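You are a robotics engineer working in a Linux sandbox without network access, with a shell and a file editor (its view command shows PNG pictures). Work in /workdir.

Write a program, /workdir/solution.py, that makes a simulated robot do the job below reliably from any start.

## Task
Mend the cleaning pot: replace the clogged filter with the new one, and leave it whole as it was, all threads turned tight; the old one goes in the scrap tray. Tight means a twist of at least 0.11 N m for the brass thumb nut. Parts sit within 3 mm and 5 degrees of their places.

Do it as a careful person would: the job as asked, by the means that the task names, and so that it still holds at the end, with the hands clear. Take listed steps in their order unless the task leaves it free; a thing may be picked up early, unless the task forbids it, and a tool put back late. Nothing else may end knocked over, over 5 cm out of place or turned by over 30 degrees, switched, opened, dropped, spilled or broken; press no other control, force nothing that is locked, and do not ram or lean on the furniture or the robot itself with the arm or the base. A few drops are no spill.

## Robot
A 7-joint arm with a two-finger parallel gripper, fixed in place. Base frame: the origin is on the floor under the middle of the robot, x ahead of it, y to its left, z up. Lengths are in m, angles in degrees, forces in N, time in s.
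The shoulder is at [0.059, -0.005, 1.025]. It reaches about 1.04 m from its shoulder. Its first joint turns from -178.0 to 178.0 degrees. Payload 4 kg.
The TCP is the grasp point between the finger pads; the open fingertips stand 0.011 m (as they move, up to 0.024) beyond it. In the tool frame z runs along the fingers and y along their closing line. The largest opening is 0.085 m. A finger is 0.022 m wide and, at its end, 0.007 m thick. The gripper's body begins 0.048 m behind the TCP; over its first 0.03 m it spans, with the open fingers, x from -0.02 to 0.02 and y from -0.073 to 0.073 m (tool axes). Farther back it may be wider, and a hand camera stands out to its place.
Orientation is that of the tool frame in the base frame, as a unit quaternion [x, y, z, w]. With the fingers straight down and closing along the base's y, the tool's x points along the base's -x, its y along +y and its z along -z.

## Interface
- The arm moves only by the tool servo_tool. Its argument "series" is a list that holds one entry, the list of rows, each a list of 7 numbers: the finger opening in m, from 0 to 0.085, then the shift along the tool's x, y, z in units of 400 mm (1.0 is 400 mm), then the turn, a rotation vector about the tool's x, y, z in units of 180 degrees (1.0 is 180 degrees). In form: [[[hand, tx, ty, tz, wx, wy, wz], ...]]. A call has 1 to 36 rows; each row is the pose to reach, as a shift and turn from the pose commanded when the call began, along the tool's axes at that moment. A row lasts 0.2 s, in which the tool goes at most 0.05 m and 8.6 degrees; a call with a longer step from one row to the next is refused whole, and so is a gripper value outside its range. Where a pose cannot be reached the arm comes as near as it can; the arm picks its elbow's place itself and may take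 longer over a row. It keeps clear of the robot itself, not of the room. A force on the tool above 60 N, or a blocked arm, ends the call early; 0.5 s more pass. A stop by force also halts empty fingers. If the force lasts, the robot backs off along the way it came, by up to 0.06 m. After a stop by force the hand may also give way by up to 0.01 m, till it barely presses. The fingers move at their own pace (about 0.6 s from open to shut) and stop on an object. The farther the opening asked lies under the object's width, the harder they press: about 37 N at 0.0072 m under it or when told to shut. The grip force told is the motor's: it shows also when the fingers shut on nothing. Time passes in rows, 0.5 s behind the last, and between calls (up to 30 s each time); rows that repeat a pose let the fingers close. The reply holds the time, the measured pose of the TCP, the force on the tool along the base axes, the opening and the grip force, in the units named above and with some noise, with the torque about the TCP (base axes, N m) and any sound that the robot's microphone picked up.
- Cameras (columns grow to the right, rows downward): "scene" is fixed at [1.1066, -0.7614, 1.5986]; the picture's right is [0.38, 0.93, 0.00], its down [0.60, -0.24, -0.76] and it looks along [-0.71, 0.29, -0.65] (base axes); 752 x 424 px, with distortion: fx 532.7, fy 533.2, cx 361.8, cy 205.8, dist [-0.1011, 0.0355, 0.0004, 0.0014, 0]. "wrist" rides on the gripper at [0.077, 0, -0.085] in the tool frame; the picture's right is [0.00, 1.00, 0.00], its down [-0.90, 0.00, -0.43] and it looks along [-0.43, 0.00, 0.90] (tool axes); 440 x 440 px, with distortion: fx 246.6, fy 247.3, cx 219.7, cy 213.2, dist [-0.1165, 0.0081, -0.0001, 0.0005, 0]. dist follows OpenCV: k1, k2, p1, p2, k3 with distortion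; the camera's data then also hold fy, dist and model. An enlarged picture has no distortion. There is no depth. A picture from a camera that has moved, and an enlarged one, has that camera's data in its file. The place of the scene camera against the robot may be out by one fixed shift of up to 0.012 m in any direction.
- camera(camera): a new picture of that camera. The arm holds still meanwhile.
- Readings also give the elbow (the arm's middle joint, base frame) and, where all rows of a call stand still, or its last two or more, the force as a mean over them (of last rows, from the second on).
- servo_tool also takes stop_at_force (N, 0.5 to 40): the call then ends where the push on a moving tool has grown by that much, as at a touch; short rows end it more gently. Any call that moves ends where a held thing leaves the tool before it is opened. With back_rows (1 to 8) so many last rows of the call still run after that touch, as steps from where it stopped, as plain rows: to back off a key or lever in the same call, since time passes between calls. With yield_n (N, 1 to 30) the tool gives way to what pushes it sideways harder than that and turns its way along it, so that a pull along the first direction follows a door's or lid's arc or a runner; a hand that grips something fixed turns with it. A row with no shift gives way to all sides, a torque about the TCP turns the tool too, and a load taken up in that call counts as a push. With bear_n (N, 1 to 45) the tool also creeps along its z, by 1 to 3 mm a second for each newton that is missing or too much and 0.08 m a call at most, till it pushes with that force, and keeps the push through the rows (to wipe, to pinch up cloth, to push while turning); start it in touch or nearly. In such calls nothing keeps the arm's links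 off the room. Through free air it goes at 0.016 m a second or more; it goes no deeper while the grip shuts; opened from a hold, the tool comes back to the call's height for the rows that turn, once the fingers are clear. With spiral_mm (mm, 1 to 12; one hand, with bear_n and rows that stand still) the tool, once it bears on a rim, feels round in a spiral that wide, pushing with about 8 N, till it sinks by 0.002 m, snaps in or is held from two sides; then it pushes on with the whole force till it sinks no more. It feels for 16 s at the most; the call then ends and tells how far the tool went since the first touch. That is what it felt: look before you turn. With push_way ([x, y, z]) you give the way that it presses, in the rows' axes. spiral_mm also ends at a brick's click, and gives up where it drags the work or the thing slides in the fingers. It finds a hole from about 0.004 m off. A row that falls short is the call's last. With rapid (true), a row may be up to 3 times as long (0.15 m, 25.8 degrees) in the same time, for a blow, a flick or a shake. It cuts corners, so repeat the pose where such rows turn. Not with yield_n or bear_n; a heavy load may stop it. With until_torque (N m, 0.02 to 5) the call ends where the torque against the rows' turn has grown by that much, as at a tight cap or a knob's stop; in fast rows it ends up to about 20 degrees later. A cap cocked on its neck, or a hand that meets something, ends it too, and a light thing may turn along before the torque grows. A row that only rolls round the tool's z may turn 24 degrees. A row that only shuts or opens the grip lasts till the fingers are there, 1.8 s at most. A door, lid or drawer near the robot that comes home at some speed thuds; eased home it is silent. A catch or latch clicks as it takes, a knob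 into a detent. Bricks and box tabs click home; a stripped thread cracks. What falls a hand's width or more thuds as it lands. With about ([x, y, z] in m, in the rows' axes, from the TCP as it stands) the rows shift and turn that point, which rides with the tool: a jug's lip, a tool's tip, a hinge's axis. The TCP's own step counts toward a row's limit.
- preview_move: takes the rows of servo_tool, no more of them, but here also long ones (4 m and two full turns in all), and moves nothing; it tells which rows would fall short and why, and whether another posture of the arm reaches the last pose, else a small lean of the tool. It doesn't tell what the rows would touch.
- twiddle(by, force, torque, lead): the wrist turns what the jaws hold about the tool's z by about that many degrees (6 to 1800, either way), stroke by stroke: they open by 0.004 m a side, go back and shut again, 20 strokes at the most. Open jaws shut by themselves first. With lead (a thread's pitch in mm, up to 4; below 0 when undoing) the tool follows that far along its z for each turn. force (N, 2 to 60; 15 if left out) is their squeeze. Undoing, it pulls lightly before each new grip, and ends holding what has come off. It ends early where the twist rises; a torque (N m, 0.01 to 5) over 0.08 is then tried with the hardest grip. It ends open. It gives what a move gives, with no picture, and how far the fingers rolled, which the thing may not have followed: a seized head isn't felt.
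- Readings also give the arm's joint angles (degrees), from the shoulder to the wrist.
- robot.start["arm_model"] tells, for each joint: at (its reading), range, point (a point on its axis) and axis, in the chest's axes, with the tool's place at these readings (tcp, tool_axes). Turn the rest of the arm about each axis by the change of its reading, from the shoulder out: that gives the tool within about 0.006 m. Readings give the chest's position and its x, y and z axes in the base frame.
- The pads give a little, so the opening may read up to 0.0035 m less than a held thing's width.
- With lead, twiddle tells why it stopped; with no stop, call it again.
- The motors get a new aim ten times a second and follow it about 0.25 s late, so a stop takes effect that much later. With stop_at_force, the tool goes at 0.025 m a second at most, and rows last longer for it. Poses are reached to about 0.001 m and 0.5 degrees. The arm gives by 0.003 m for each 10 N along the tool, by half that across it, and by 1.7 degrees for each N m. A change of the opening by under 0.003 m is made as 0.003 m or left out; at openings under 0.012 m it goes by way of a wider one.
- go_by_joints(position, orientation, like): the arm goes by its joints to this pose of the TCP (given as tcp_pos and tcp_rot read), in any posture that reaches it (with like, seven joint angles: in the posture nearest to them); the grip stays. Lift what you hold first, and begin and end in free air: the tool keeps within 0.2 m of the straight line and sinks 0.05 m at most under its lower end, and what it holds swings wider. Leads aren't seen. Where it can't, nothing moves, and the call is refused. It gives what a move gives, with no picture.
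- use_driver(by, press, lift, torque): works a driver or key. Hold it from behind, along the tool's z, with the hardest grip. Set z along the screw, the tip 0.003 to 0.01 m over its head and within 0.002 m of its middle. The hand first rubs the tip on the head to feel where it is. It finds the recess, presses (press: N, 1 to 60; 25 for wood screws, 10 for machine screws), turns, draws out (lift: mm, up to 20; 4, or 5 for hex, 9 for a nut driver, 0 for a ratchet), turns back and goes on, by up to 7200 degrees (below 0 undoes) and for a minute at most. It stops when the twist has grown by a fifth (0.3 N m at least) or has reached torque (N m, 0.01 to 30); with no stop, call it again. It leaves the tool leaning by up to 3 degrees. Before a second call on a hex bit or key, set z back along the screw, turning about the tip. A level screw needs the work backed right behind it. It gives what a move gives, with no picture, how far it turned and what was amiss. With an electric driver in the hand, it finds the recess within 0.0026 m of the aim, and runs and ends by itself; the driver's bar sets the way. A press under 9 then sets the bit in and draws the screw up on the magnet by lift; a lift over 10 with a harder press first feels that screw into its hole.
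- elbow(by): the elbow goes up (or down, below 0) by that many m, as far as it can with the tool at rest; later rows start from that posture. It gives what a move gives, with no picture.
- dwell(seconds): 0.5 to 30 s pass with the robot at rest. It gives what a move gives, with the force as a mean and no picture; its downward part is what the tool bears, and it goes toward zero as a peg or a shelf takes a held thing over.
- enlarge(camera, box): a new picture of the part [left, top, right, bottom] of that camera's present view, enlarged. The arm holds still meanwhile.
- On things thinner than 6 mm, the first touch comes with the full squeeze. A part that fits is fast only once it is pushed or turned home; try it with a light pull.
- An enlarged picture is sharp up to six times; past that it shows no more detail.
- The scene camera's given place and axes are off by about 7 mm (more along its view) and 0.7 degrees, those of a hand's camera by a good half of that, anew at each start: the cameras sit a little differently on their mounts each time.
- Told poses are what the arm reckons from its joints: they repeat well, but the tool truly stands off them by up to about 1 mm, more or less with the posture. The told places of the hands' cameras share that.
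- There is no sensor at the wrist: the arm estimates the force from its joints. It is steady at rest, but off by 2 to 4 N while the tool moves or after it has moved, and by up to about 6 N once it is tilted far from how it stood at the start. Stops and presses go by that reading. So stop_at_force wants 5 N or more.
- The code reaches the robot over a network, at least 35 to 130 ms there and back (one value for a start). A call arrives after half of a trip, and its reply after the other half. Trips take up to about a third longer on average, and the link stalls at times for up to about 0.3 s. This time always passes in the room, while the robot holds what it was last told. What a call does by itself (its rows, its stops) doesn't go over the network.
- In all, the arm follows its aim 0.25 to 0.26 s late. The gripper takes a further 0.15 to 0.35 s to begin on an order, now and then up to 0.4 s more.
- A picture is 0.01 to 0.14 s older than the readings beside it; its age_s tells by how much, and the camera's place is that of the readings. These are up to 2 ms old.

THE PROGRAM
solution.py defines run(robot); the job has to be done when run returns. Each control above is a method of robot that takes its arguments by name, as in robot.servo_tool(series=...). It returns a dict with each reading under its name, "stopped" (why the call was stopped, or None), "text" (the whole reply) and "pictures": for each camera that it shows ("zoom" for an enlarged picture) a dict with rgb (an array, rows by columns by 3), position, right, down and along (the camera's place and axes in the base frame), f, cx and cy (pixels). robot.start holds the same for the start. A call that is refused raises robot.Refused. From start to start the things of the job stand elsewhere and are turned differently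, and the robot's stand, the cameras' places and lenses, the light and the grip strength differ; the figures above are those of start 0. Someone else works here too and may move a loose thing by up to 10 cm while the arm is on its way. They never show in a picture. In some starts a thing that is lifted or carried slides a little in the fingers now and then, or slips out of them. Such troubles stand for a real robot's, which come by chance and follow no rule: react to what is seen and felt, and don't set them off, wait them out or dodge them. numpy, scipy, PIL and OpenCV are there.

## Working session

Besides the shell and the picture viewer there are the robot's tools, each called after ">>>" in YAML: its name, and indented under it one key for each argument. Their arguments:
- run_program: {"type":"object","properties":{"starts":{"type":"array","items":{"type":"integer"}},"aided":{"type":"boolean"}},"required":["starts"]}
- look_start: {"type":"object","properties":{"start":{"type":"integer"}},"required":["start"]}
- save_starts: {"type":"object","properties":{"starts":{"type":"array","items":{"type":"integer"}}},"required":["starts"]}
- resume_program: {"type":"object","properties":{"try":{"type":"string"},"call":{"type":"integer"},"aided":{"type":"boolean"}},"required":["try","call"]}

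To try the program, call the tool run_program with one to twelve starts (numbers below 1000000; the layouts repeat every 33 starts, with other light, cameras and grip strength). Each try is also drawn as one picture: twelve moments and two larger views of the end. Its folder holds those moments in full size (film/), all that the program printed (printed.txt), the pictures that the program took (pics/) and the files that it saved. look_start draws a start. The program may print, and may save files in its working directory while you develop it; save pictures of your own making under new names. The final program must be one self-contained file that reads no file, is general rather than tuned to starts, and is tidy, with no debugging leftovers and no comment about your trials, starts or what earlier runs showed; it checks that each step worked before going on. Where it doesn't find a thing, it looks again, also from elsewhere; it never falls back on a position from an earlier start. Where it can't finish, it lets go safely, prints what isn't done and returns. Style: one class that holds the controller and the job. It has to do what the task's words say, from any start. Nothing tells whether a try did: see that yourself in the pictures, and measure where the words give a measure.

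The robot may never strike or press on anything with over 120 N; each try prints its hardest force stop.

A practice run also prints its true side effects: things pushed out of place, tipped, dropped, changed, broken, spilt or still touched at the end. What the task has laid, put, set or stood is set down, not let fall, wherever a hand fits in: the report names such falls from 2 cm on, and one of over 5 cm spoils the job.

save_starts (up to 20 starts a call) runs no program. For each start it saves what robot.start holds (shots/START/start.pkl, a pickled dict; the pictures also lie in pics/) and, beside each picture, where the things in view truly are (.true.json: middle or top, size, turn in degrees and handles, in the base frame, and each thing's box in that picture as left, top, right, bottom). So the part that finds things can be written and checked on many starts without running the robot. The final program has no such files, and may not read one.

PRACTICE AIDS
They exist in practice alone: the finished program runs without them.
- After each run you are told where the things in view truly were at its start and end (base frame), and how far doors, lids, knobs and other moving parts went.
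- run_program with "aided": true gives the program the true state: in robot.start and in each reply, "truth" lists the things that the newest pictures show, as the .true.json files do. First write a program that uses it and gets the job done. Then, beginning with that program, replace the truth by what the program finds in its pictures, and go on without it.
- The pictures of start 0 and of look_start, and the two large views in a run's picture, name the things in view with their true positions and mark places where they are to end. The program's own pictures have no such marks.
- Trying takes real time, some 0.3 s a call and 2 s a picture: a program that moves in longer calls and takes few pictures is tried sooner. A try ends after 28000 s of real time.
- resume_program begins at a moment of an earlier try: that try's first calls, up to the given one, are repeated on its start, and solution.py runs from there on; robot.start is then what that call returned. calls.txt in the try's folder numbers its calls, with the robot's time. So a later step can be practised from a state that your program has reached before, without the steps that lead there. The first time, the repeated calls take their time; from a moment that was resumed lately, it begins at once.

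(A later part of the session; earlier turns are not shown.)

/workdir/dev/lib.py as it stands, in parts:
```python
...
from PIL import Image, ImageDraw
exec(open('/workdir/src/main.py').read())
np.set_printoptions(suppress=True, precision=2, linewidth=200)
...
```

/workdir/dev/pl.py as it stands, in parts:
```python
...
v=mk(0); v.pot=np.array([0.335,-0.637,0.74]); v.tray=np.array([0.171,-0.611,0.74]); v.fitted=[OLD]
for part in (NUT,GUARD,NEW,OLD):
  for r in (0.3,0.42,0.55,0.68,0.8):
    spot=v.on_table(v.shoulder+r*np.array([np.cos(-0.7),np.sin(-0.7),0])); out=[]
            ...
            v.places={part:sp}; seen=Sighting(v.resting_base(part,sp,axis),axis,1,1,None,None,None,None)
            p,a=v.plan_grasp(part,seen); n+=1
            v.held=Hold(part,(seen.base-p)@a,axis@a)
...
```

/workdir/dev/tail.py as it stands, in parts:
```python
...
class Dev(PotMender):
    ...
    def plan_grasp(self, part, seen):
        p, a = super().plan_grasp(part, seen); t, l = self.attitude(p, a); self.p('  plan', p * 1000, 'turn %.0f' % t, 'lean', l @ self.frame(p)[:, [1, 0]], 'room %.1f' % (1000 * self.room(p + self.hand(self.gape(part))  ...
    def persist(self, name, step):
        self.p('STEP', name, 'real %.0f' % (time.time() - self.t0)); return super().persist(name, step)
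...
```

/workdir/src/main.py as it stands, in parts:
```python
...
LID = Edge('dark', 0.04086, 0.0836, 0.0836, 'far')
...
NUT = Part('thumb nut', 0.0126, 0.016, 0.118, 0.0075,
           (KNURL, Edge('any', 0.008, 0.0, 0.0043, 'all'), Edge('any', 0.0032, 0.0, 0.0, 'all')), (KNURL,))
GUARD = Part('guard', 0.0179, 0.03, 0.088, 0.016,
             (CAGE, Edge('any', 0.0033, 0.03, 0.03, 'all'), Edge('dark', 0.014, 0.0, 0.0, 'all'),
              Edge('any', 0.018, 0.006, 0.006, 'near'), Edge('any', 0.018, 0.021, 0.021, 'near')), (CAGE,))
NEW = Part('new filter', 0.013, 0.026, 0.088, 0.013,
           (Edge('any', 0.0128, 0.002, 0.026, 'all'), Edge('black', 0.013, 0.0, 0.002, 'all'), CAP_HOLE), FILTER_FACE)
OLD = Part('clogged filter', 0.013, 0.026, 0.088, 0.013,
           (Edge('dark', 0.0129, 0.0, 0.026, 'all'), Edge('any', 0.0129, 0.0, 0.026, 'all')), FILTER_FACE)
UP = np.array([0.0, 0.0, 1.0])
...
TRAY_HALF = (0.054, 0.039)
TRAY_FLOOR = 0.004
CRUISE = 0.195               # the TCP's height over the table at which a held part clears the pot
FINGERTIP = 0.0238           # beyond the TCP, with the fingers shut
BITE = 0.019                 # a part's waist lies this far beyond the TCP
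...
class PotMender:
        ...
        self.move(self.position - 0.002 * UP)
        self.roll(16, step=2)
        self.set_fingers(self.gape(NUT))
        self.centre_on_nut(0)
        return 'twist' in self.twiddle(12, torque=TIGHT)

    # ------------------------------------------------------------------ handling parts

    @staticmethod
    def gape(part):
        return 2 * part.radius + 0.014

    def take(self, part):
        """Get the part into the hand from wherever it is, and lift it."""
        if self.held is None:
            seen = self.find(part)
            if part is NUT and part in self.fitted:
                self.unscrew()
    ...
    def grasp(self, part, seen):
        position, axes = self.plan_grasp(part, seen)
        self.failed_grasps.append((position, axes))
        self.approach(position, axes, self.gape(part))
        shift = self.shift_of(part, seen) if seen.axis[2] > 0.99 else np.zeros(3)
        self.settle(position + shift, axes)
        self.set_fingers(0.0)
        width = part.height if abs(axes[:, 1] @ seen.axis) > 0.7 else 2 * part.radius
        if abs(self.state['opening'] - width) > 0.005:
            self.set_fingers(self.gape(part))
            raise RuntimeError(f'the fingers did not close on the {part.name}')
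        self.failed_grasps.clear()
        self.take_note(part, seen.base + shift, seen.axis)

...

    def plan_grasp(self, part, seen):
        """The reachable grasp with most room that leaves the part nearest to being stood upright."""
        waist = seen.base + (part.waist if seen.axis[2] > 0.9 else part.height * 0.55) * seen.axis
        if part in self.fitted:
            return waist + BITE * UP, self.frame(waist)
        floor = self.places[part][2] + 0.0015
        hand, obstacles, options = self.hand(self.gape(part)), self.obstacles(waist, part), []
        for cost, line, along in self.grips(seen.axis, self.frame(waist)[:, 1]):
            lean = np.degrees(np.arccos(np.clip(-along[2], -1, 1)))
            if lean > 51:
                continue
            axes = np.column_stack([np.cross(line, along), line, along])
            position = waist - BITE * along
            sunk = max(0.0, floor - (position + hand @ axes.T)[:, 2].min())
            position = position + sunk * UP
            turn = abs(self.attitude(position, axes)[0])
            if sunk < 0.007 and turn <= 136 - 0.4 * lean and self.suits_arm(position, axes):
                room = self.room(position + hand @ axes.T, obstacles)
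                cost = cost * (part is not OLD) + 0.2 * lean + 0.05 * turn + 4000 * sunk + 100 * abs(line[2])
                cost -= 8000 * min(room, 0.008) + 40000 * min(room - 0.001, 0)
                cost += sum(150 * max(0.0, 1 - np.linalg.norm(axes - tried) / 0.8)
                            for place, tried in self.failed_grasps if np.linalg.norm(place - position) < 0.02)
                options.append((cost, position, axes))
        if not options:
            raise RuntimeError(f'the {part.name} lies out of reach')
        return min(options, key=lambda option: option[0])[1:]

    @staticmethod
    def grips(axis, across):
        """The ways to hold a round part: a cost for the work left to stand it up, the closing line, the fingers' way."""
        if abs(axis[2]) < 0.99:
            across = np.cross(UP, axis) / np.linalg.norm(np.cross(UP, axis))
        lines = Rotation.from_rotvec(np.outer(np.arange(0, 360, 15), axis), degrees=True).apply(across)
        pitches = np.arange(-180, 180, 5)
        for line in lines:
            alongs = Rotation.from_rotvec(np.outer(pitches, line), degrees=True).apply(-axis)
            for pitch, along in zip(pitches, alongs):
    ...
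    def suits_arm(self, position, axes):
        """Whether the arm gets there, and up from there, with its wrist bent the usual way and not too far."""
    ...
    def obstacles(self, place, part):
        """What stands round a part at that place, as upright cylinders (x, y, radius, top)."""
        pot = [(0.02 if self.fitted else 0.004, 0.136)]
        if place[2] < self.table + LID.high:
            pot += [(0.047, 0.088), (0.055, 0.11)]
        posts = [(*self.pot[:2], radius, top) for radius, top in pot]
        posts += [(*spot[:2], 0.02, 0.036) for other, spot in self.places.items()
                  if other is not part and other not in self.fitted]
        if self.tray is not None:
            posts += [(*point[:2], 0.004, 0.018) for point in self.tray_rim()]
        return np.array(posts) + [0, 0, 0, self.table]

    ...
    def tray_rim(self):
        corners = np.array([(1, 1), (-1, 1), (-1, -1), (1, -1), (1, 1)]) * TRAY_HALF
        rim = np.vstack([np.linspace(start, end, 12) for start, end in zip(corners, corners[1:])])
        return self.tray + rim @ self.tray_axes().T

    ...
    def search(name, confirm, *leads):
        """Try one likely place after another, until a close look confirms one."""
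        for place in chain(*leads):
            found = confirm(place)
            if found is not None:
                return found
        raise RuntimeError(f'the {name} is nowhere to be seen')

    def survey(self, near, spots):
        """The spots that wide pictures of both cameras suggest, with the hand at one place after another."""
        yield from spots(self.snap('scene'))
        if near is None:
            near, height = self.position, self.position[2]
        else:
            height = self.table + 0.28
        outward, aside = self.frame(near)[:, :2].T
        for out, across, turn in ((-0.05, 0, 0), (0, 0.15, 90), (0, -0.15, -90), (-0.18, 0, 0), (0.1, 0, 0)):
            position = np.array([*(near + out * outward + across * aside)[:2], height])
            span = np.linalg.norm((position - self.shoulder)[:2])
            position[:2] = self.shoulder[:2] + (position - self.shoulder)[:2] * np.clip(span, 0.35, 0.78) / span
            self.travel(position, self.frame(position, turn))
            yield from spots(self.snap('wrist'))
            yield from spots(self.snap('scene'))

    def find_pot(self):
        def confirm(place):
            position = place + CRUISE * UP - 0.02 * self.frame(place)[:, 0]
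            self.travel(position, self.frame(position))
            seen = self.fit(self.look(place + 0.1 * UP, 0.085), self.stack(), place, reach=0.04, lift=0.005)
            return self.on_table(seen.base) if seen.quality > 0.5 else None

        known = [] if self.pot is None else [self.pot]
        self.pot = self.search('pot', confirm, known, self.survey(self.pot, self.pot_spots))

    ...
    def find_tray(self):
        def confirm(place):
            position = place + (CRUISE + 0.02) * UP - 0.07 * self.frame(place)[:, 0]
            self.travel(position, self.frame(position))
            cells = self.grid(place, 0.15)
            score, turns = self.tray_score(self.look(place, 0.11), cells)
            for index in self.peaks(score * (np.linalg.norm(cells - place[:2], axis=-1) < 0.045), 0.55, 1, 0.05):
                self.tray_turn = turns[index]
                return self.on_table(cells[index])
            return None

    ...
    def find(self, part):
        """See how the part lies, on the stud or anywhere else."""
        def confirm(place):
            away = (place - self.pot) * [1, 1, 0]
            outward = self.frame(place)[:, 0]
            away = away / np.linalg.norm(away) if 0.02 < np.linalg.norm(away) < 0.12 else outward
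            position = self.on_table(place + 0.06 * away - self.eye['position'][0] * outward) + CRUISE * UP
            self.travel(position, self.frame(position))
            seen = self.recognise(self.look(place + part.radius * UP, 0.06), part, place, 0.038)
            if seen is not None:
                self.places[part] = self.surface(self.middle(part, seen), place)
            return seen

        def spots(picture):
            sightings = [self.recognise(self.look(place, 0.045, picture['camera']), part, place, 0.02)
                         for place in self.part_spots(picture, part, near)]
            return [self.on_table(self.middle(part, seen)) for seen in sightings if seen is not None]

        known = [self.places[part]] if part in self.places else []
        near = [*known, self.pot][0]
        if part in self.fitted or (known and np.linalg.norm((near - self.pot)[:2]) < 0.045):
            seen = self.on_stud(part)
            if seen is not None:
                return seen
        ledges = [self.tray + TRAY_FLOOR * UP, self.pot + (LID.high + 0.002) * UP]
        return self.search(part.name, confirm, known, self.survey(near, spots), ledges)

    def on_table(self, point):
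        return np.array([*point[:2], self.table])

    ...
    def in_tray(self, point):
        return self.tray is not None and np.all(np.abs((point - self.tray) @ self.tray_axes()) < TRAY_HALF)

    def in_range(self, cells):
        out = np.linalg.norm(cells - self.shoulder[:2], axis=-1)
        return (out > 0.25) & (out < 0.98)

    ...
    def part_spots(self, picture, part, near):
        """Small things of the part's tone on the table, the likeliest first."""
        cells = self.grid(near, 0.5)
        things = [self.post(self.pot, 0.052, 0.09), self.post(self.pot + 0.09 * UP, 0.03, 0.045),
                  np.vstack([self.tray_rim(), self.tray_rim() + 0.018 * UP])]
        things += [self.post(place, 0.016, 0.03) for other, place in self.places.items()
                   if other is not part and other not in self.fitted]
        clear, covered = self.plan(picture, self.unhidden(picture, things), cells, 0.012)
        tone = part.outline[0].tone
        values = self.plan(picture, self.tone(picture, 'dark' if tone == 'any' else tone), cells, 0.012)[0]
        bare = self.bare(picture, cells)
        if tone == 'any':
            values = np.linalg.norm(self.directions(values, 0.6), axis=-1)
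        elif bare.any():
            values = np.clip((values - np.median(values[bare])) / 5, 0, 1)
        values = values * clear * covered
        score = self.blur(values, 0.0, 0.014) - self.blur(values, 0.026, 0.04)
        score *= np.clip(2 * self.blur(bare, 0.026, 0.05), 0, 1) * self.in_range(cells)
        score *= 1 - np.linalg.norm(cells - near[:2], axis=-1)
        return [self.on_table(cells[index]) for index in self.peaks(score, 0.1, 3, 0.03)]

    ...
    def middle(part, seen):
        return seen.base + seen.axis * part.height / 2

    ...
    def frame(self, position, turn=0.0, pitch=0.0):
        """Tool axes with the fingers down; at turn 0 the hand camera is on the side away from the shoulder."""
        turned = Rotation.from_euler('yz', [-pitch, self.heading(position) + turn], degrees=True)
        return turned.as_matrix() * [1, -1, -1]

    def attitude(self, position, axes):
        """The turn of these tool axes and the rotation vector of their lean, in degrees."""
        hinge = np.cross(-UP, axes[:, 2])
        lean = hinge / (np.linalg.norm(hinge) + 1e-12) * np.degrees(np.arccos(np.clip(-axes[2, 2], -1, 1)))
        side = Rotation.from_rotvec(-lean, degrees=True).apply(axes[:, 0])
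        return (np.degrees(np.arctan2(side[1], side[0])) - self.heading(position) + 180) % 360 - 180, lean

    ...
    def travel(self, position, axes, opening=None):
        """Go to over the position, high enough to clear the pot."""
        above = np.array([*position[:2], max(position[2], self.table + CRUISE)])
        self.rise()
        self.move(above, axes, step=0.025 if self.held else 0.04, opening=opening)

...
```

View /workdir/pics/s.png

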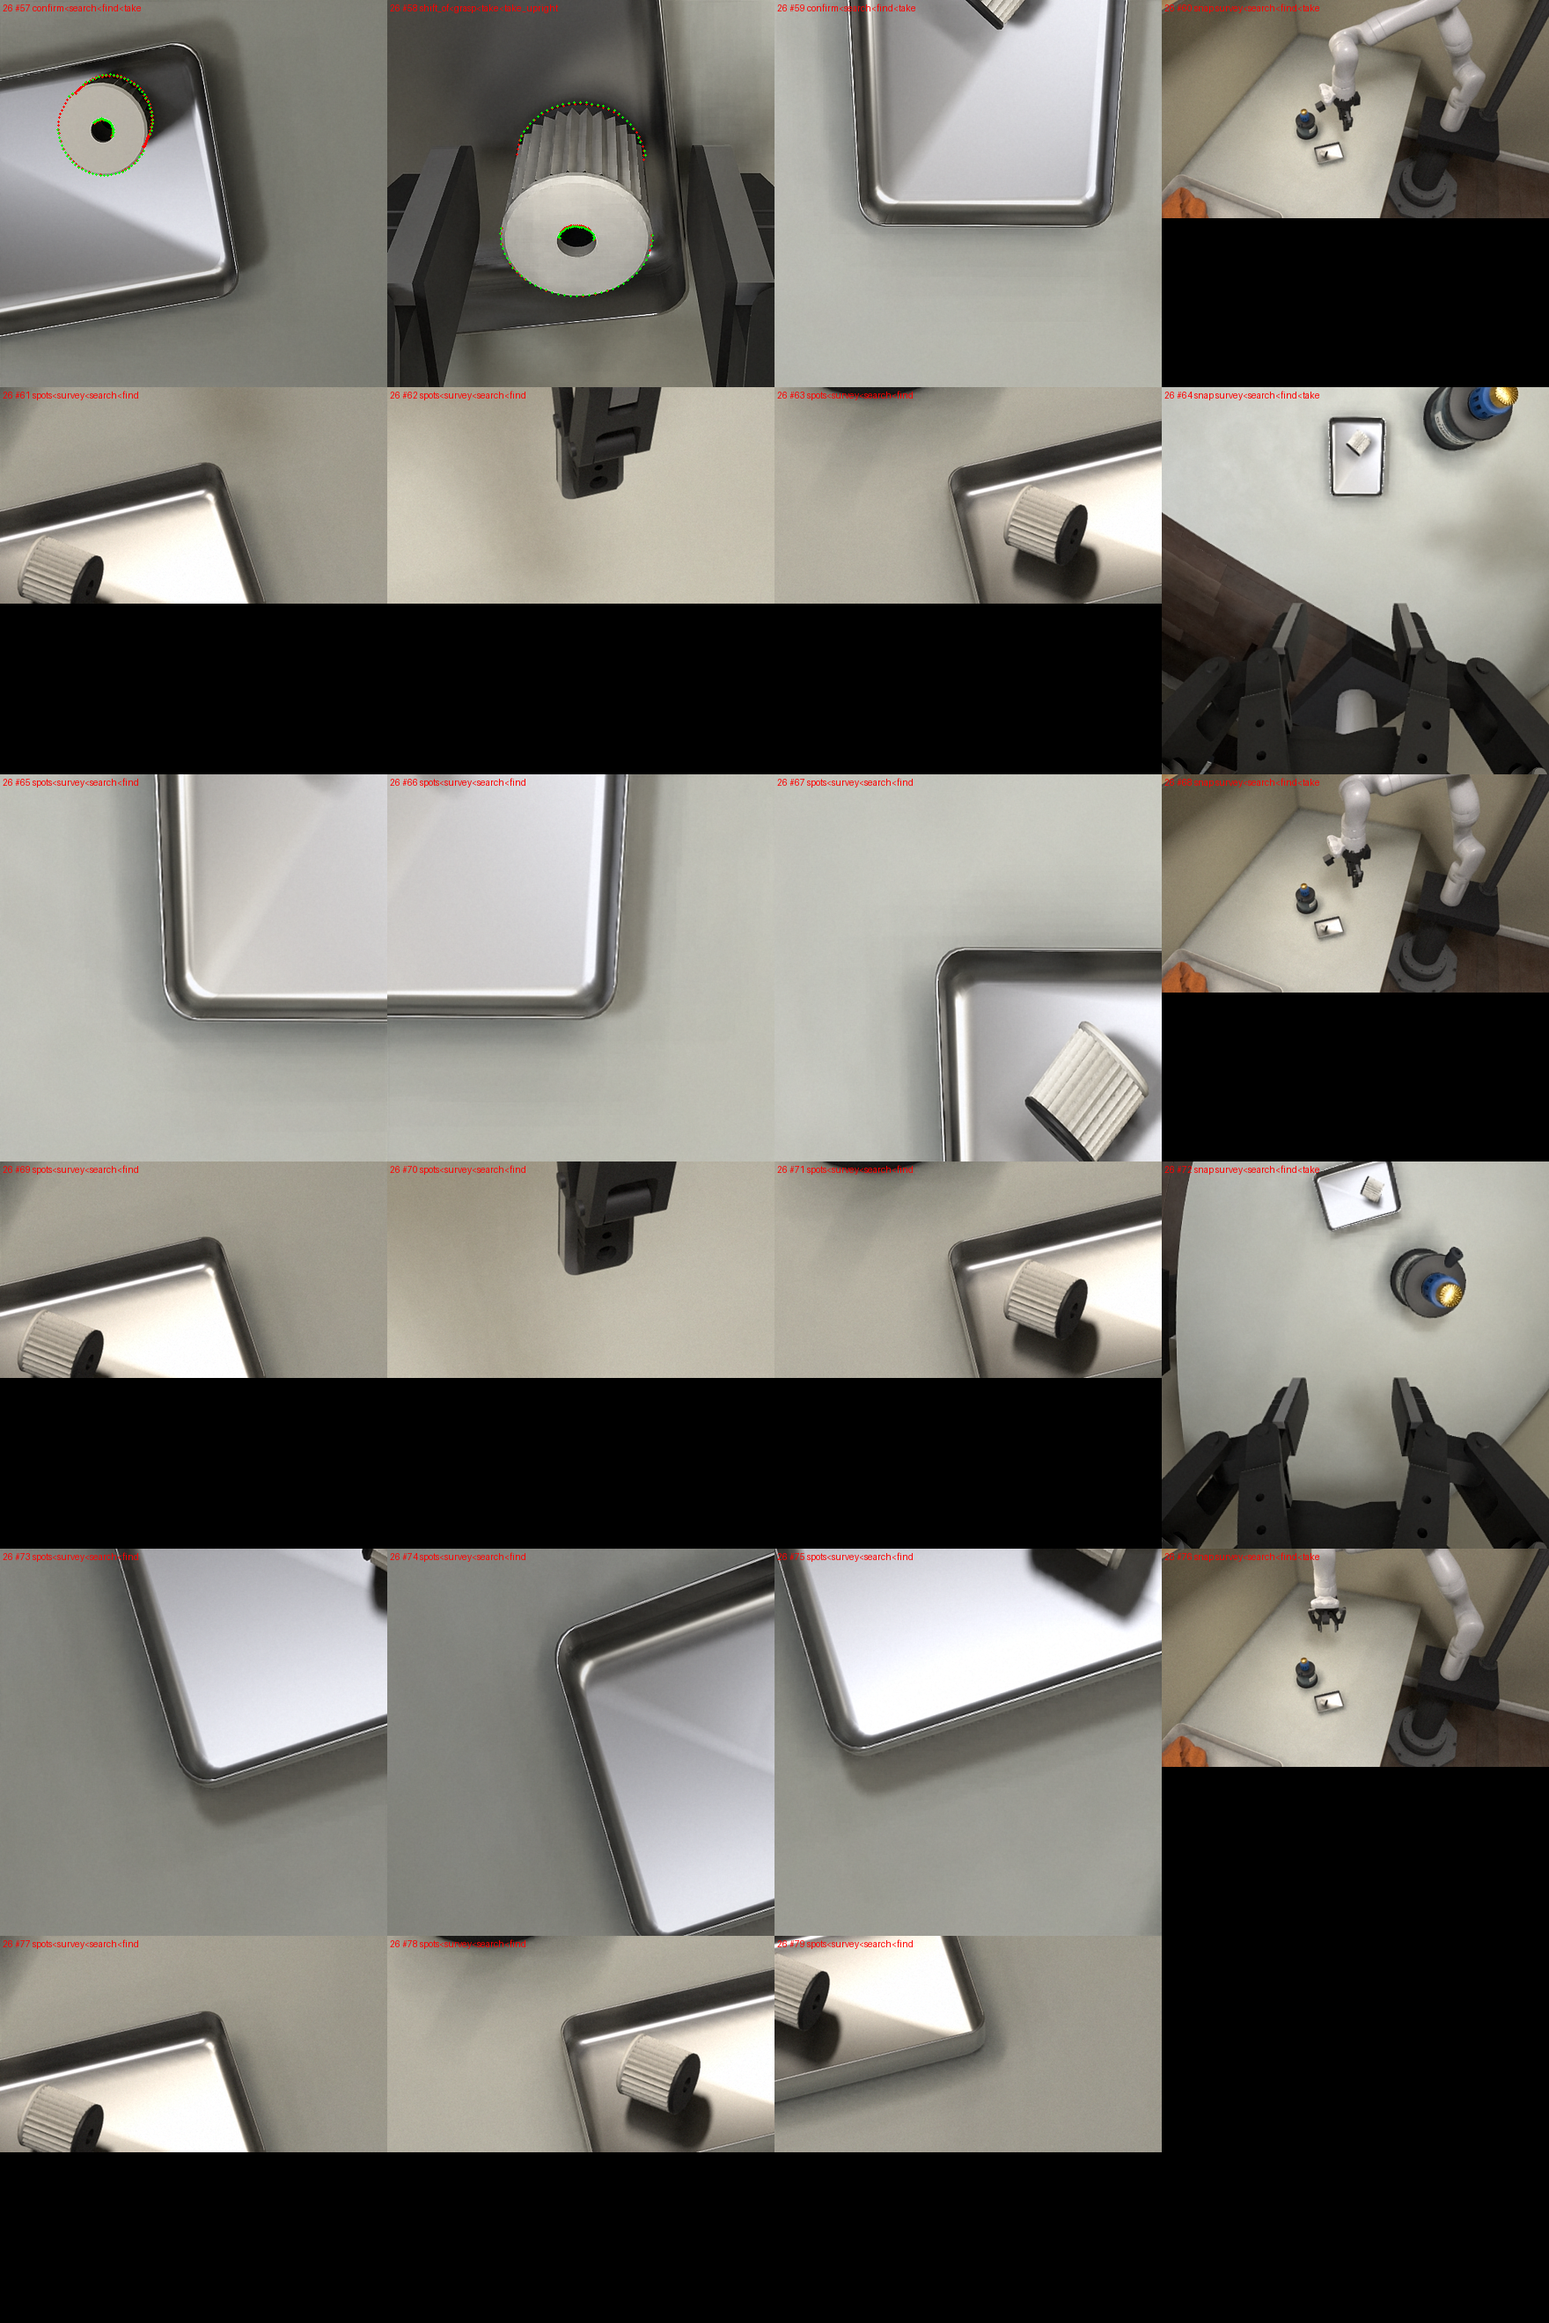

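```bash
cd /workdir; python - <<'E'
s=open('src/main.py').read()
def rep(a,b,n=1):
    global s
    assert s.count(a)>=1,a
    s=s.replace(a,b)
def between(a,b,new):
    global s
    i=s.index(a); j=s.index(b,i); s=s[:i]+new+s[j:]
rep("TRAY_FLOOR = 0.004\n","TRAY_FLOOR, TRAY_RIM = 0.004, 0.018\n")
rep("(*point[:2], 0.004, 0.018)","(*point[:2], 0.004, TRAY_RIM)")
rep("self.tray_rim() + 0.018 * UP","self.tray_rim() + TRAY_RIM * UP")
rep('''        position, axes = self.plan_grasp(part, seen)
''','''        position, axes, seen = self.plan_grasp(part, seen)
''')
between("    def plan_grasp(","    @staticmethod\n    def grips(",'''    def plan_grasp(self, part, seen):
        """The best grasp, and how the part sits in it: one lying far out is taken askew and turns in the fingers."""
        if part in self.fitted:
            return seen.base + (part.waist + BITE) * UP, self.frame(seen.base), seen
        for skew in (0, 15, -15, 30, -30, 45, -45):
            axis = Rotation.from_euler('z', skew, degrees=True).apply(seen.axis)
            base = self.middle(part, seen) - axis * part.height / 2
            options = list(self.grasps(part, base + (part.waist if axis[2] > 0.9 else part.height * 0.55) * axis, axis))
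            if options:
                return (*min(options, key=lambda option: option[0])[1:], seen._replace(base=base, axis=axis))
        raise RuntimeError(f'the {part.name} lies out of reach')

    def grasps(self, part, waist, axis):
        """The grasps in reach as (cost, position, axes): cheap with room round the hand and little work left."""
        hand, obstacles = self.hand(self.gape(part)), self.obstacles(waist, part)
        for work, line, along in self.grips(axis, self.frame(waist)[:, 1]):
            lean = np.degrees(np.arccos(np.clip(-along[2], -1, 1)))
            if lean > 66:
                continue
            axes = np.column_stack([np.cross(line, along), line, along])
            points = waist - BITE * along + hand @ axes.T
            astride = any(self.in_tray(waist + side * line * self.gape(part) / 2) != self.in_tray(waist)
                          for side in (1, -1))
            floor = self.table + TRAY_RIM if astride else self.places[part][2]
            raised = max(0.0, floor + 0.0015 - points[:, 2].min())
            position = waist - BITE * along + raised * UP
            turn = abs(self.attitude(position, axes)[0])
            if raised < 0.0075 and turn <= 136 - 0.4 * lean and self.suits_arm(position, axes):
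                room = self.room(points + raised * UP, obstacles)
                cost = work * (part is not OLD) + 0.2 * lean + 30 * max(lean - 50, 0) + 0.05 * turn + 4000 * raised
                cost += 100 * abs(line[2]) - 8000 * min(room, 0.008) - 40000 * min(room - 0.001, 0)
                cost += sum(150 * max(0.0, 1 - np.linalg.norm(axes - tried) / 0.8)
                            for place, tried in self.failed_grasps if np.linalg.norm(place - position) < 0.02)
                yield cost, position, axes

''')
rep('''            position = self.on_table(place + 0.06 * away - self.eye['position'][0] * outward) + CRUISE * UP
            self.travel(position, self.frame(position))
''','''            self.look_from(self.on_table(place + 0.06 * away - self.eye['position'][0] * outward) + CRUISE * UP)
''')
rep('''            position = np.array([*(near + out * outward + across * aside)[:2], height])
            span = np.linalg.norm((position - self.shoulder)[:2])
            position[:2] = self.shoulder[:2] + (position - self.shoulder)[:2] * np.clip(span, 0.35, 0.78) / span
            self.travel(position, self.frame(position, turn))
''','''            self.look_from(np.array([*(near + out * outward + across * aside)[:2], height]), turn)
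''')
rep('''    def find_pot(self):
''','''    def look_from(self, position, turn=0.0):
        """Take the hand camera there, or as near as is easy for the arm."""
        out = (position - self.shoulder) * [1, 1, 0]
        position = position + out * (np.clip(np.linalg.norm(out), 0.3, 0.8) / np.linalg.norm(out) - 1)
        self.travel(position, self.frame(position, turn))

    def find_pot(self):
''')
rep('''            position = place + CRUISE * UP - 0.02 * self.frame(place)[:, 0]
            self.travel(position, self.frame(position))
''','''            self.look_from(place + CRUISE * UP - 0.02 * self.frame(place)[:, 0])
''')
rep('''            position = place + (CRUISE + 0.02) * UP - 0.07 * self.frame(place)[:, 0]
            self.travel(position, self.frame(position))
''','''            self.look_from(place + (CRUISE + 0.02) * UP - 0.07 * self.frame(place)[:, 0])
''')
rep('''        ledges = [self.tray + TRAY_FLOOR * UP, self.pot + (LID.high + 0.002) * UP]
        return self.search(part.name, confirm, known, self.survey(near, spots), ledges)''','''        return self.search(part.name, confirm, known, self.survey(near, spots), ledges())''')
rep('''        known = [self.places[part]] if part in self.places else []
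''','''        def ledges():
            self.find_tray()
            yield self.tray + TRAY_FLOOR * UP
            self.find_pot()
            yield self.pot + (LID.high + 0.002) * UP

        known = [self.places[part]] if part in self.places else []
''')
rep("(out > 0.25) & (out < 0.98)","(out > 0.25) & (out < 1.02)")
open('src/main.py','w').write(s)
t=open('dev/tail.py').read()
t=t.replace("p, a = super().plan_grasp(part, seen);","p, a, s = super().plan_grasp(part, seen);").replace("; return p, a\n","; return p, a, s\n")
open('dev/tail.py','w').write(t)
t=open('dev/pl.py').read()
t=t.replace("p,a=v.plan_grasp(part,seen); n+=1","p,a,seen=v.plan_grasp(part,seen); axis=seen.axis; n+=1").replace("(0.3,0.42,0.55,0.68,0.8)","(0.27,0.55,0.8,0.9,0.96,1.0)").replace("(NUT,GUARD,NEW,OLD)","(NUT,NEW,OLD)")
open('dev/pl.py','w').write(t)
E
cd dev; time python pl.py; cd ..; cat src/main.py dev/tail.py > solution.py
```

```text
thumb 0.27 0/0:1 | 180/0:3>90>5 | 90/0:2>0 | 90/45:2>0 | 90/90:2>0 | 90/135:3>90>5 | 90/180:3>90>5
thumb 0.55 0/0:1 | 180/0:3>90>5 | 90/0:2>20 | 90/45:2>10 | 90/90:2>0 | 90/135:2>10 | 90/180:3>90>5
thumb 0.8 0/0:2>0 | 180/0:3>90>5 | 90/0:3>90>0 | 90/45:3>90>0 | 90/90:3>90>0 | 90/135:2>5 | 90/180:2>20
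thumb 0.9 0/0:2>0 | 180/0:3>95>5 | 90/0:3>90>0 | 90/45:3>90>0 | 90/90:3>90>0 | 90/135:2>10 | 90/180:2>10
thumb 0.96 0/0:2>0 | 180/0:3>95>5 | 90/0:3>90>5 | 90/45:3>90>5 | 90/90:3>90>0 | 90/135:2>5 | 90/180:2>5
thumb 1.0 0/0:2>10 | 180/0:3>90>5 | 90/0:3>100>5 | 90/45:3>100>5 | 90/90:3>90>0 | 90/135:2>0 | 90/180:2>0
new f 0.27 0/0:1 | 180/0:3>90>5 | 90/0:2>0 | 90/45:2>0 | 90/90:2>0 | 90/135:3>90>5 | 90/180:3>90>5
new f 0.55 0/0:1 | 180/0:3>90>5 | 90/0:2>20 | 90/45:2>10 | 90/90:2>0 | 90/135:2>10 | 90/180:3>90>5
new f 0.8 0/0:1 | 180/0:3>90>5 | 90/0:3>90>0 | 90/45:3>90>0 | 90/90:3>90>0 | 90/135:2>5 | 90/180:2>20
new f 0.9 0/0:2>0 | 180/0:3>95>5 | 90/0:3>90>0 | 90/45:3>90>0 | 90/90:3>90>0 | 90/135:2>10 | 90/180:2>10
new f 0.96 0/0:2>0 | 180/0:3>95>5 | 90/0:3>90>5 | 90/45:3>90>5 | 90/90:3>90>0 | 90/135:2>5 | 90/180:2>5
new f 1.0 0/0:2>10 | 180/0:3>90>5 | 90/0:3>100>5 | 90/45:3>100>5 | 90/90:3>90>0 | 90/135:2>0 | 90/180:2>0
clogg 0.27 0/0:1 tray True | 180/0:1 tray True | 90/0:1 tray True | 90/45:1 tray True | 90/90:1 tray True | 90/135:1 tray True | 90/180:1 tray True
clogg 0.55 0/0:1 tray True | 180/0:1 tray True | 90/0:1 tray True | 90/45:1 tray True | 90/90:1 tray True | 90/135:1 tray True | 90/180:1 tray True
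clogg 0.8 0/0:1 tray True | 180/0:1 tray True | 90/0:1 tray True | 90/45:1 tray True | 90/90:1 tray True | 90/135:1 tray True | 90/180:1 tray True
clogg 0.9 0/0:1 tray True | 180/0:1 tray True | 90/0:1 tray True | 90/45:1 tray True | 90/90:1 tray True | 90/135:1 tray True | 90/180:1 tray True
clogg 0.96 0/0:1 tray True | 180/0:1 tray True | 90/0:1 tray True | 90/45:1 tray True | 90/90:1 tray True | 90/135:1 tray True | 90/180:1 tray True
clogg 1.0 0/0:1 tray True | 180/0:1 tray True | 90/0:1 tray True | 90/45:1 tray True | 90/90:1 tray True | 90/135:1 tray True | 90/180:1 tray True
0.006303548812866211
real	0m47.718s
user	0m47.837s
sys	0m0.044s
```

```bash
cd /workdir && wc -l src/main.py dev/tail.py solution.py && sed -n 1,420p src/main.py
```

```text
  1167 src/main.py
    76 dev/tail.py
  1243 solution.py
  2486 total
"""Mend the cleaning pot: nut and guard off, clogged filter to the scrap tray, new filter, guard and nut on."""
from collections import namedtuple
from itertools import chain

import cv2
import numpy as np
from scipy.optimize import least_squares
from scipy.spatial.transform import Rotation

# A round edge, in m along a thing's axis from its base. With low < high it is the outline of a solid
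# cylinder; with low == high a flat ring, of which side names the half that is used, seen from the camera.
Edge = namedtuple('Edge', 'tone radius low high side')
# seat: the base's height over the table on the pot; waist: the height at which the pads take it;
# outline: all that tells how it lies, its body first; face: the edges that place it best when upright.
Part = namedtuple('Part', 'name radius height seat waist outline face')
Sighting = namedtuple('Sighting', 'base axis quality evidence picture points pixels normals')
Hold = namedtuple('Hold', 'part base axis')

LID = Edge('dark', 0.04086, 0.0836, 0.0836, 'far')
KNURL = Edge('brass', 0.0126, 0.0043, 0.016, 'all')
CAGE = Edge('blue', 0.0179, 0.0006, 0.0298, 'all')
CAP_RIM = Edge('any', 0.0129, 0.026, 0.026, 'far')
CAP_HOLE = Edge('dark', 0.00305, 0.026, 0.026, 'near')
FILTER_FACE = (CAP_RIM, CAP_HOLE, Edge('dark', 0.013, 0.0016, 0.0016, 'near'))
NUT = Part('thumb nut', 0.0126, 0.016, 0.118, 0.0075,
           (KNURL, Edge('any', 0.008, 0.0, 0.0043, 'all'), Edge('any', 0.0032, 0.0, 0.0, 'all')), (KNURL,))
GUARD = Part('guard', 0.0179, 0.03, 0.088, 0.016,
             (CAGE, Edge('any', 0.0033, 0.03, 0.03, 'all'), Edge('dark', 0.014, 0.0, 0.0, 'all'),
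              Edge('any', 0.018, 0.006, 0.006, 'near'), Edge('any', 0.018, 0.021, 0.021, 'near')), (CAGE,))
NEW = Part('new filter', 0.013, 0.026, 0.088, 0.013,
           (Edge('any', 0.0128, 0.002, 0.026, 'all'), Edge('black', 0.013, 0.0, 0.002, 'all'), CAP_HOLE), FILTER_FACE)
OLD = Part('clogged filter', 0.013, 0.026, 0.088, 0.013,
           (Edge('dark', 0.0129, 0.0, 0.026, 'all'), Edge('any', 0.0129, 0.0, 0.026, 'all')), FILTER_FACE)

UP = np.array([0.0, 0.0, 1.0])
TABLE_HEIGHT = 0.74          # first guess; a touch on the nut corrects it
STUD_TOP = 0.127
THREAD_PITCH = 0.001
THREAD_LENGTH = 0.006
SNUG, TIGHT = 0.1, 0.16      # N m: over the 0.11 asked, and under what turns the pot on the table
TRAY_HALF = (0.054, 0.039)
TRAY_FLOOR, TRAY_RIM = 0.004, 0.018
CRUISE = 0.195               # the TCP's height over the table at which a held part clears the pot
FINGERTIP = 0.0238           # beyond the TCP, with the fingers shut
BITE = 0.019                 # a part's waist lies this far beyond the TCP
UPPER_ARM, FOREARM, HAND_LENGTH = 0.421, 0.314, 0.3095
STRETCH = 0.729              # from the shoulder to the wrist at most
PITCH_RANGE = (-35.0, 50.0)  # about the closing line, above 0 with the hand camera raised
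TOPPLE = 22.0                # let go at a lesser tilt, a part settles as meant
CELL = 0.002
ATTEMPTS = 8


class PotMender:
    """Finds the things with the cameras, moves the arm and does the job."""

    def __init__(self, robot):
        self.robot = robot
        self.state = robot.start
        self.opening = min(robot.start['opening'], 0.085)
        joints = np.array(robot.start['arm_model']['point'])
        self.shoulder = robot.start['chest position'] + np.array([*joints[0, :2], joints[1, 2]])
        self.lenses = {name: dict(picture, camera=name) for name, picture in robot.start['pictures'].items()}
        wrist = self.lenses['wrist']
        self.eye = {key: np.array(wrist[key]) @ self.axes for key in ('right', 'down', 'along')}
        self.eye['position'] = (wrist['position'] - self.position) @ self.axes
        self.mount = np.zeros(6)
        self.table = TABLE_HEIGHT
        self.pot = self.tray = self.held = None
        self.tray_turn = 0.0
        self.fitted = [OLD, GUARD, NUT]
        self.places = {}
        self.failed_grasps = []

    # ------------------------------------------------------------------ the job

    def mend(self):
        steps = [('measure the pot', self.study_pot),
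                 ('find the scrap tray', self.find_tray),
                 ('find the new filter', lambda: self.find(NEW)),
                 ('take the thumb nut off', lambda: self.put_aside(NUT)),
                 ('take the guard off', lambda: self.put_aside(GUARD)),
                 ('put the clogged filter in the scrap tray', self.scrap_filter),
                 ('fit the new filter', lambda: self.fit_on(NEW)),
                 ('fit the guard', lambda: self.fit_on(GUARD)),
                 ('screw the thumb nut tight', self.screw_nut)]
        for index, (name, step) in enumerate(steps):
            if not self.persist(name, step):
                self.persist('let go', self.withdraw)
                print('Not done: ' + '; '.join(name for name, _ in steps[index:]) + '.')
                return
        self.persist('clear the hand', self.withdraw)
        print('The pot is mended and the clogged filter lies in the scrap tray.')

    def persist(self, name, step):
        """Every step begins by looking how things stand, so after a setback it is simply begun again."""
        for _ in range(ATTEMPTS):
            try:
                step()
                return True
            except (RuntimeError, self.robot.Refused) as setback:
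                print(f'Setback ({name}): {setback}')
        return False

    def study_pot(self):
        """Learn the hand camera's error from views round the pot, and the table's height from a touch."""
        self.mount, self.table = np.zeros(6), TABLE_HEIGHT
        self.find_pot()
        views = [self.view_pot(CRUISE, turn) for turn in (110, -110, 0)]
        self.learn_mount(views)
        top = self.pot + (NUT.seat + NUT.height + FINGERTIP) * UP
        self.move(top + 0.02 * UP, self.frame(top), opening=0.0)
        touched = self.move(top - 0.01 * UP, step=0.002, force=6)
        self.table += self.position[2] - top[2]
        self.move(self.position + 0.015 * UP)
        if not touched:
            raise RuntimeError('the nut was not under the fingers')
        self.set_fingers(self.gape(NUT))
        self.learn_mount(views)
        views += [self.view_pot(NUT.seat + NUT.waist + BITE + 0.002, turn) for turn in (0, 110)]
        self.learn_mount(views)

    def view_pot(self, height, turn):
        position = self.pot + height * UP
        downward = self.position[2] > position[2] + 0.01
        if self.move(position, self.frame(position, turn), force=10 if downward else None):
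            raise RuntimeError('the hand met something over the pot')
        picture = self.look(self.pot + 0.105 * UP, 0.06)
        seen = self.fit(picture, self.stack(), self.pot, reach=0.025, lift=0.015)
        if seen.quality < 0.6:
            raise RuntimeError('the pot is no longer where it was')
        return seen

    def put_aside(self, part):
        self.take(part)
        self.park()

    def scrap_filter(self):
        self.take(OLD)
        self.find_tray()
        if not self.set_down([self.tray + TRAY_FLOOR * UP]):
            raise RuntimeError('the hand does not fit into the tray')
        self.find(OLD)
        if not self.in_tray(self.places[OLD]):
            raise RuntimeError('the clogged filter is not in the tray')

    def fit_on(self, part):
        if part not in self.fitted or self.on_stud(part) is None:
            self.take_upright(part, 20)
            self.thread_on()
            self.release()
            self.fitted.append(part)
        seen = self.on_stud(part)
        if seen is None or abs(seen.base[2] - self.table - part.seat) > 0.002:
            if seen is not None:
                self.take(part)
            raise RuntimeError(f'the {part.name} is not on its seat')

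    def screw_nut(self):
        if NUT not in self.fitted or self.on_stud(NUT) is None:
            self.take_upright(NUT, 2)
            self.thread_on()
            self.held = None
            self.fitted.append(NUT)
            self.twiddle(360, torque=SNUG)
        for _ in range(10):
            by = np.clip(360 * self.centre_on_nut(0) / THREAD_PITCH + 120, 60, 720)
            if 'twist' in self.twiddle(by, torque=SNUG) and self.centre_on_nut(0) < 0.001 and self.tighten():
                return
        self.take(NUT)
        raise RuntimeError('the nut does not come tight on the guard')

    def withdraw(self):
        """Set down what is still held and lift the hand clear."""
        if self.held:
            self.park()
        self.rise()
        position = self.position + 0.08 * UP
        self.move(position, self.frame(position))

    # ------------------------------------------------------------------ the nut on its thread

    def centre_on_nut(self, turn):
        """Bring the open fingers round the nut on the stud, and tell the gap between it and its seat."""
        for _ in range(4):
            seen = self.on_stud(NUT)
            if seen is None:
                raise RuntimeError('the nut is not on the stud')
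            target = seen.base + (NUT.waist + BITE) * UP
            axes = self.frame(target, turn)
            self.set_fingers(self.gape(NUT))
            if np.linalg.norm(target - self.position) > 0.008:
                self.approach(target, axes)
            elif axes[:, 0] @ self.axes[:, 0] < 0.95:
                self.move(target, axes)
            else:
                self.settle(target, axes)
                return seen.base[2] - self.table - NUT.seat
        raise RuntimeError('the pot does not stay in place')

    def roll(self, by, step=20):
        """Turn the tool clockwise about its own axis, following the thread."""
        shares = np.linspace(0, 1, int(np.ceil(abs(by) / step)) + 1)[1:]
        self.send(np.outer(shares, [0, 0, by / 360 * THREAD_PITCH / 0.4, 0, 0, by / 180]))

    def twiddle(self, by, **limits):
        self.note(self.robot.twiddle(by=float(by), lead=float(np.sign(by) * 1000 * THREAD_PITCH), **limits))
        self.opening = self.state['opening']
        return self.state['stopped'] or ''

    def unscrew(self):
        """Twiddle the nut nearly to the thread's end, and roll it off in one stroke that doesn't tug at the pot."""
        left = np.inf
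        for _ in range(10):
            before, left = left, THREAD_LENGTH - self.centre_on_nut(-120)
            if left > 0.0006:
                by = min(720, 360 * (left - 0.0003) / THREAD_PITCH)
                free = 'come off' in self.twiddle(-by, force=15 if left < before - 0.0002 else 35)
            else:
                self.set_fingers(2 * NUT.radius - 0.004)
                self.roll(-150)
                self.roll(-150)
                free = self.lifts_off()
            if free:
                self.set_fingers(0.0)
                self.take_note(NUT, self.position - (NUT.waist + BITE) * UP, UP)
                return
        raise RuntimeError('the nut does not come off')

    def lifts_off(self):
        """Raise the gripped nut a little, and see that the pot stays down."""
        start = self.position
        self.move(start + 0.007 * UP, step=0.002)
        picture = self.look(self.pot + 0.11 * UP, 0.055)
        pot = self.fit(picture, self.stack(with_nut=False), self.pot, reach=0.003, lift=0.008)
        if pot.quality > 0.35 and pot.base[2] < self.table + 0.002:
            return True
        self.move(start, step=0.002)
        return False

    def tighten(self):
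        """Turn the snug nut on, leaning on it to keep the pot still; tell whether it then bears the full twist."""
        self.set_fingers(0.0)
        self.move(self.position - 0.002 * UP)
        self.roll(16, step=2)
        self.set_fingers(self.gape(NUT))
        self.centre_on_nut(0)
        return 'twist' in self.twiddle(12, torque=TIGHT)

    # ------------------------------------------------------------------ handling parts

    @staticmethod
    def gape(part):
        return 2 * part.radius + 0.014

    def take(self, part):
        """Get the part into the hand from wherever it is, and lift it."""
        if self.held is None:
            seen = self.find(part)
            if part is NUT and part in self.fitted:
                self.unscrew()
            else:
                self.grasp(part, seen)
        if part in self.fitted:
            self.fitted.remove(part)
            self.move(self.position + (STUD_TOP + 0.005 - self.held_height()) * UP, step=0.01)
        self.rise()

    def take_upright(self, part, slant):
        """Hold the part within slant degrees of the tool's axis, standing it up on the table as needed."""
        for _ in range(6):
            self.take(part)
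            if -self.held.axis[2] > np.cos(np.radians(slant)):
                return
            self.park()
        raise RuntimeError(f'the {part.name} will not stand upright')

    def grasp(self, part, seen):
        position, axes, seen = self.plan_grasp(part, seen)
        self.failed_grasps.append((position, axes))
        self.approach(position, axes, self.gape(part))
        shift = self.shift_of(part, seen) if seen.axis[2] > 0.99 else np.zeros(3)
        self.settle(position + shift, axes)
        self.set_fingers(0.0)
        width = part.height if abs(axes[:, 1] @ seen.axis) > 0.7 else 2 * part.radius
        if abs(self.state['opening'] - width) > 0.005:
            self.set_fingers(self.gape(part))
            raise RuntimeError(f'the fingers did not close on the {part.name}')
        self.failed_grasps.clear()
        self.take_note(part, seen.base + shift, seen.axis)

    def shift_of(self, part, seen):
        """How far the upright part, now between the open fingers, stands from where it was seen."""
        picture = self.look(seen.base + part.waist * UP, 0.05 if part in self.fitted else 0.035)
        shape, base, reach = (self.stack(), self.pot, 0.012) if part in self.fitted else (part.face, seen.base, 0.008)
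        check = self.fit(picture, shape, base, reach=reach)
        if check.quality < 0.4 or np.linalg.norm(check.base - base) > 0.005:
            raise RuntimeError(f'the {part.name} is no longer where it was')
        return check.base - base

    def take_note(self, part, base, axis):
        self.held = Hold(part, (base - self.position) @ self.axes, axis @ self.axes)

    def held_pose(self):
        return self.position + self.axes @ self.held.base, self.axes @ self.held.axis

    def held_height(self):
        return self.held_pose()[0][2] - self.table

    def check_hold(self, picture):
        """See where the upright part now sits in the fingers, and tell whether it was seen there."""
        part, (base, axis) = self.held.part, self.held_pose()
        seen = self.fit(picture, part.face, base, axis, reach=0.004, lift=0.012)
        if abs(seen.base[2] - base[2]) < 0.0018:
            seen = self.fit(picture, part.face, base, axis, reach=0.004)
        if seen.quality > 0.5:
            self.take_note(part, seen.base, axis)
        return seen.quality > 0.5

    def held_pitch(self):
        """The tool's pitch at which the held part stands upright."""
        return np.degrees(np.arctan2(self.held.axis[0], -self.held.axis[2]))

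    def thread_on(self):
        """Lower the held part over the stud until it rests on the pot, or the nut on the thread's start."""
        part = self.held.part
        entry = STUD_TOP - (part.height - 0.002 if part is GUARD else 0.0)
        home = STUD_TOP - 0.002 if part is NUT else part.seat + 0.004
        for _ in range(4):
            axes = self.frame(self.pot, pitch=0.0 if part is NUT else self.held_pitch())
            self.hover_with_part(axes)
            self.move(self.place_for(self.pot + (STUD_TOP + 0.004) * UP, axes), axes, step=0.02)
            if part is not GUARD or not self.move(self.place_for(self.pot + (entry + 0.004) * UP, axes), force=8):
                self.settle(self.place_for(self.pot + (entry + 0.002) * UP, axes), axes)
                self.move(self.place_for(self.pot + (part.seat - 0.012) * UP, axes), step=0.002, force=6)
                for _ in range(2):
                    if self.held_height() > home:
                        self.send([[0.0] * 6] * 5, bear_n=6, spiral_mm=3, push_way=list(map(float, -UP @ axes)))
            if part is not NEW:
                self.check_hold(self.look(self.pot + 0.115 * UP, 0.055))
            if self.held_height() < home:
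                return
            self.move(self.position + (STUD_TOP + 0.005 - self.held_height()) * UP, step=0.01)
        self.park()
        raise RuntimeError(f'the {part.name} does not go over the stud')

    def hover_with_part(self, axes):
        """Hold the part beside the stud, where one picture shows both it and the pot's lid."""
        for _ in range(2):
            back = self.frame(self.pot)[:, 0] * 0.035
            position = self.place_for(self.pot - back + (STUD_TOP + 0.018) * UP, axes)
            self.travel(position, axes)
            self.move(position, axes)
            picture = self.look(self.pot - back / 2 + 0.125 * UP, 0.06)
            if self.track_pot(picture):
                if self.check_hold(picture):
                    return
                part = self.held.part
                self.park()
                raise RuntimeError(f'the {part.name} has turned in the fingers')
            self.find_pot()
        raise RuntimeError('the pot does not stay in place')

    def place_for(self, base, axes):
        """Where the TCP must be for the held part's base to be there."""
        return base - axes @ self.held.base

    def park(self):
        """Set the held part down on a bare piece of the table."""
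        self.rise()
        for camera in ('scene', 'wrist'):
            spots = self.parking_spots(self.snap(camera))
            if self.set_down(spots, check_bare=True):
                return
        raise RuntimeError('there is no free place on the table')

    def set_down(self, spots, check_bare=False):
        """Put the held part on the first of these spots that has room for the hand."""
        part = self.held.part
        for spot in spots:
            axes = self.plan_set_down(spot)
            if axes is None:
                continue
            self.travel(self.rest_position(spot, axes), axes)
            if check_bare:
                cells = self.grid(spot, 0.15)
                near = np.linalg.norm(cells - spot[:2], axis=-1) < 0.025
                picture = self.snap('wrist')
                visible = self.plan(picture, self.unhidden(picture), cells, 0.0)[0][near] > 0.5
                if np.mean(visible & ~self.bare(picture, cells)[near]) > 0.1:
                    continue
            if self.held.axis[2] < -0.99 and self.held_pose()[1][2] > 0.9:
                self.check_hold(self.look(self.position + BITE * self.axes[:, 2], 0.04))
            position = self.rest_position(spot, axes)
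            self.approach(position + 0.015 * UP, axes)
            self.move(position - 0.02 * UP, step=0.002, force=6)
            if self.position[2] > position[2] + 0.014:
                raise RuntimeError('the part met something above the table')
            self.places[part] = spot
            self.release()
            return True
        return False

    def rest_position(self, spot, axes):
        """Where the TCP is when the held part rests with its middle over the spot."""
        part, axis = self.held.part, axes @ self.held.axis
        return self.place_for(self.resting_base(part, spot, axis), axes)

    @staticmethod
    def resting_base(part, spot, axis):
        slope = np.sqrt(max(0.0, 1 - axis[2] ** 2))
        depth = max(edge.radius * slope - height * axis[2] for edge in part.outline for height in edge[2:4])
        return spot + depth * UP - axis * [1, 1, 0] * part.height / 2

    def release(self):
        part, self.held = self.held.part, None
        self.set_fingers(self.gape(part))
        self.move(self.position + 0.03 * UP, step=0.015)

    # ------------------------------------------------------------------ choosing poses
```

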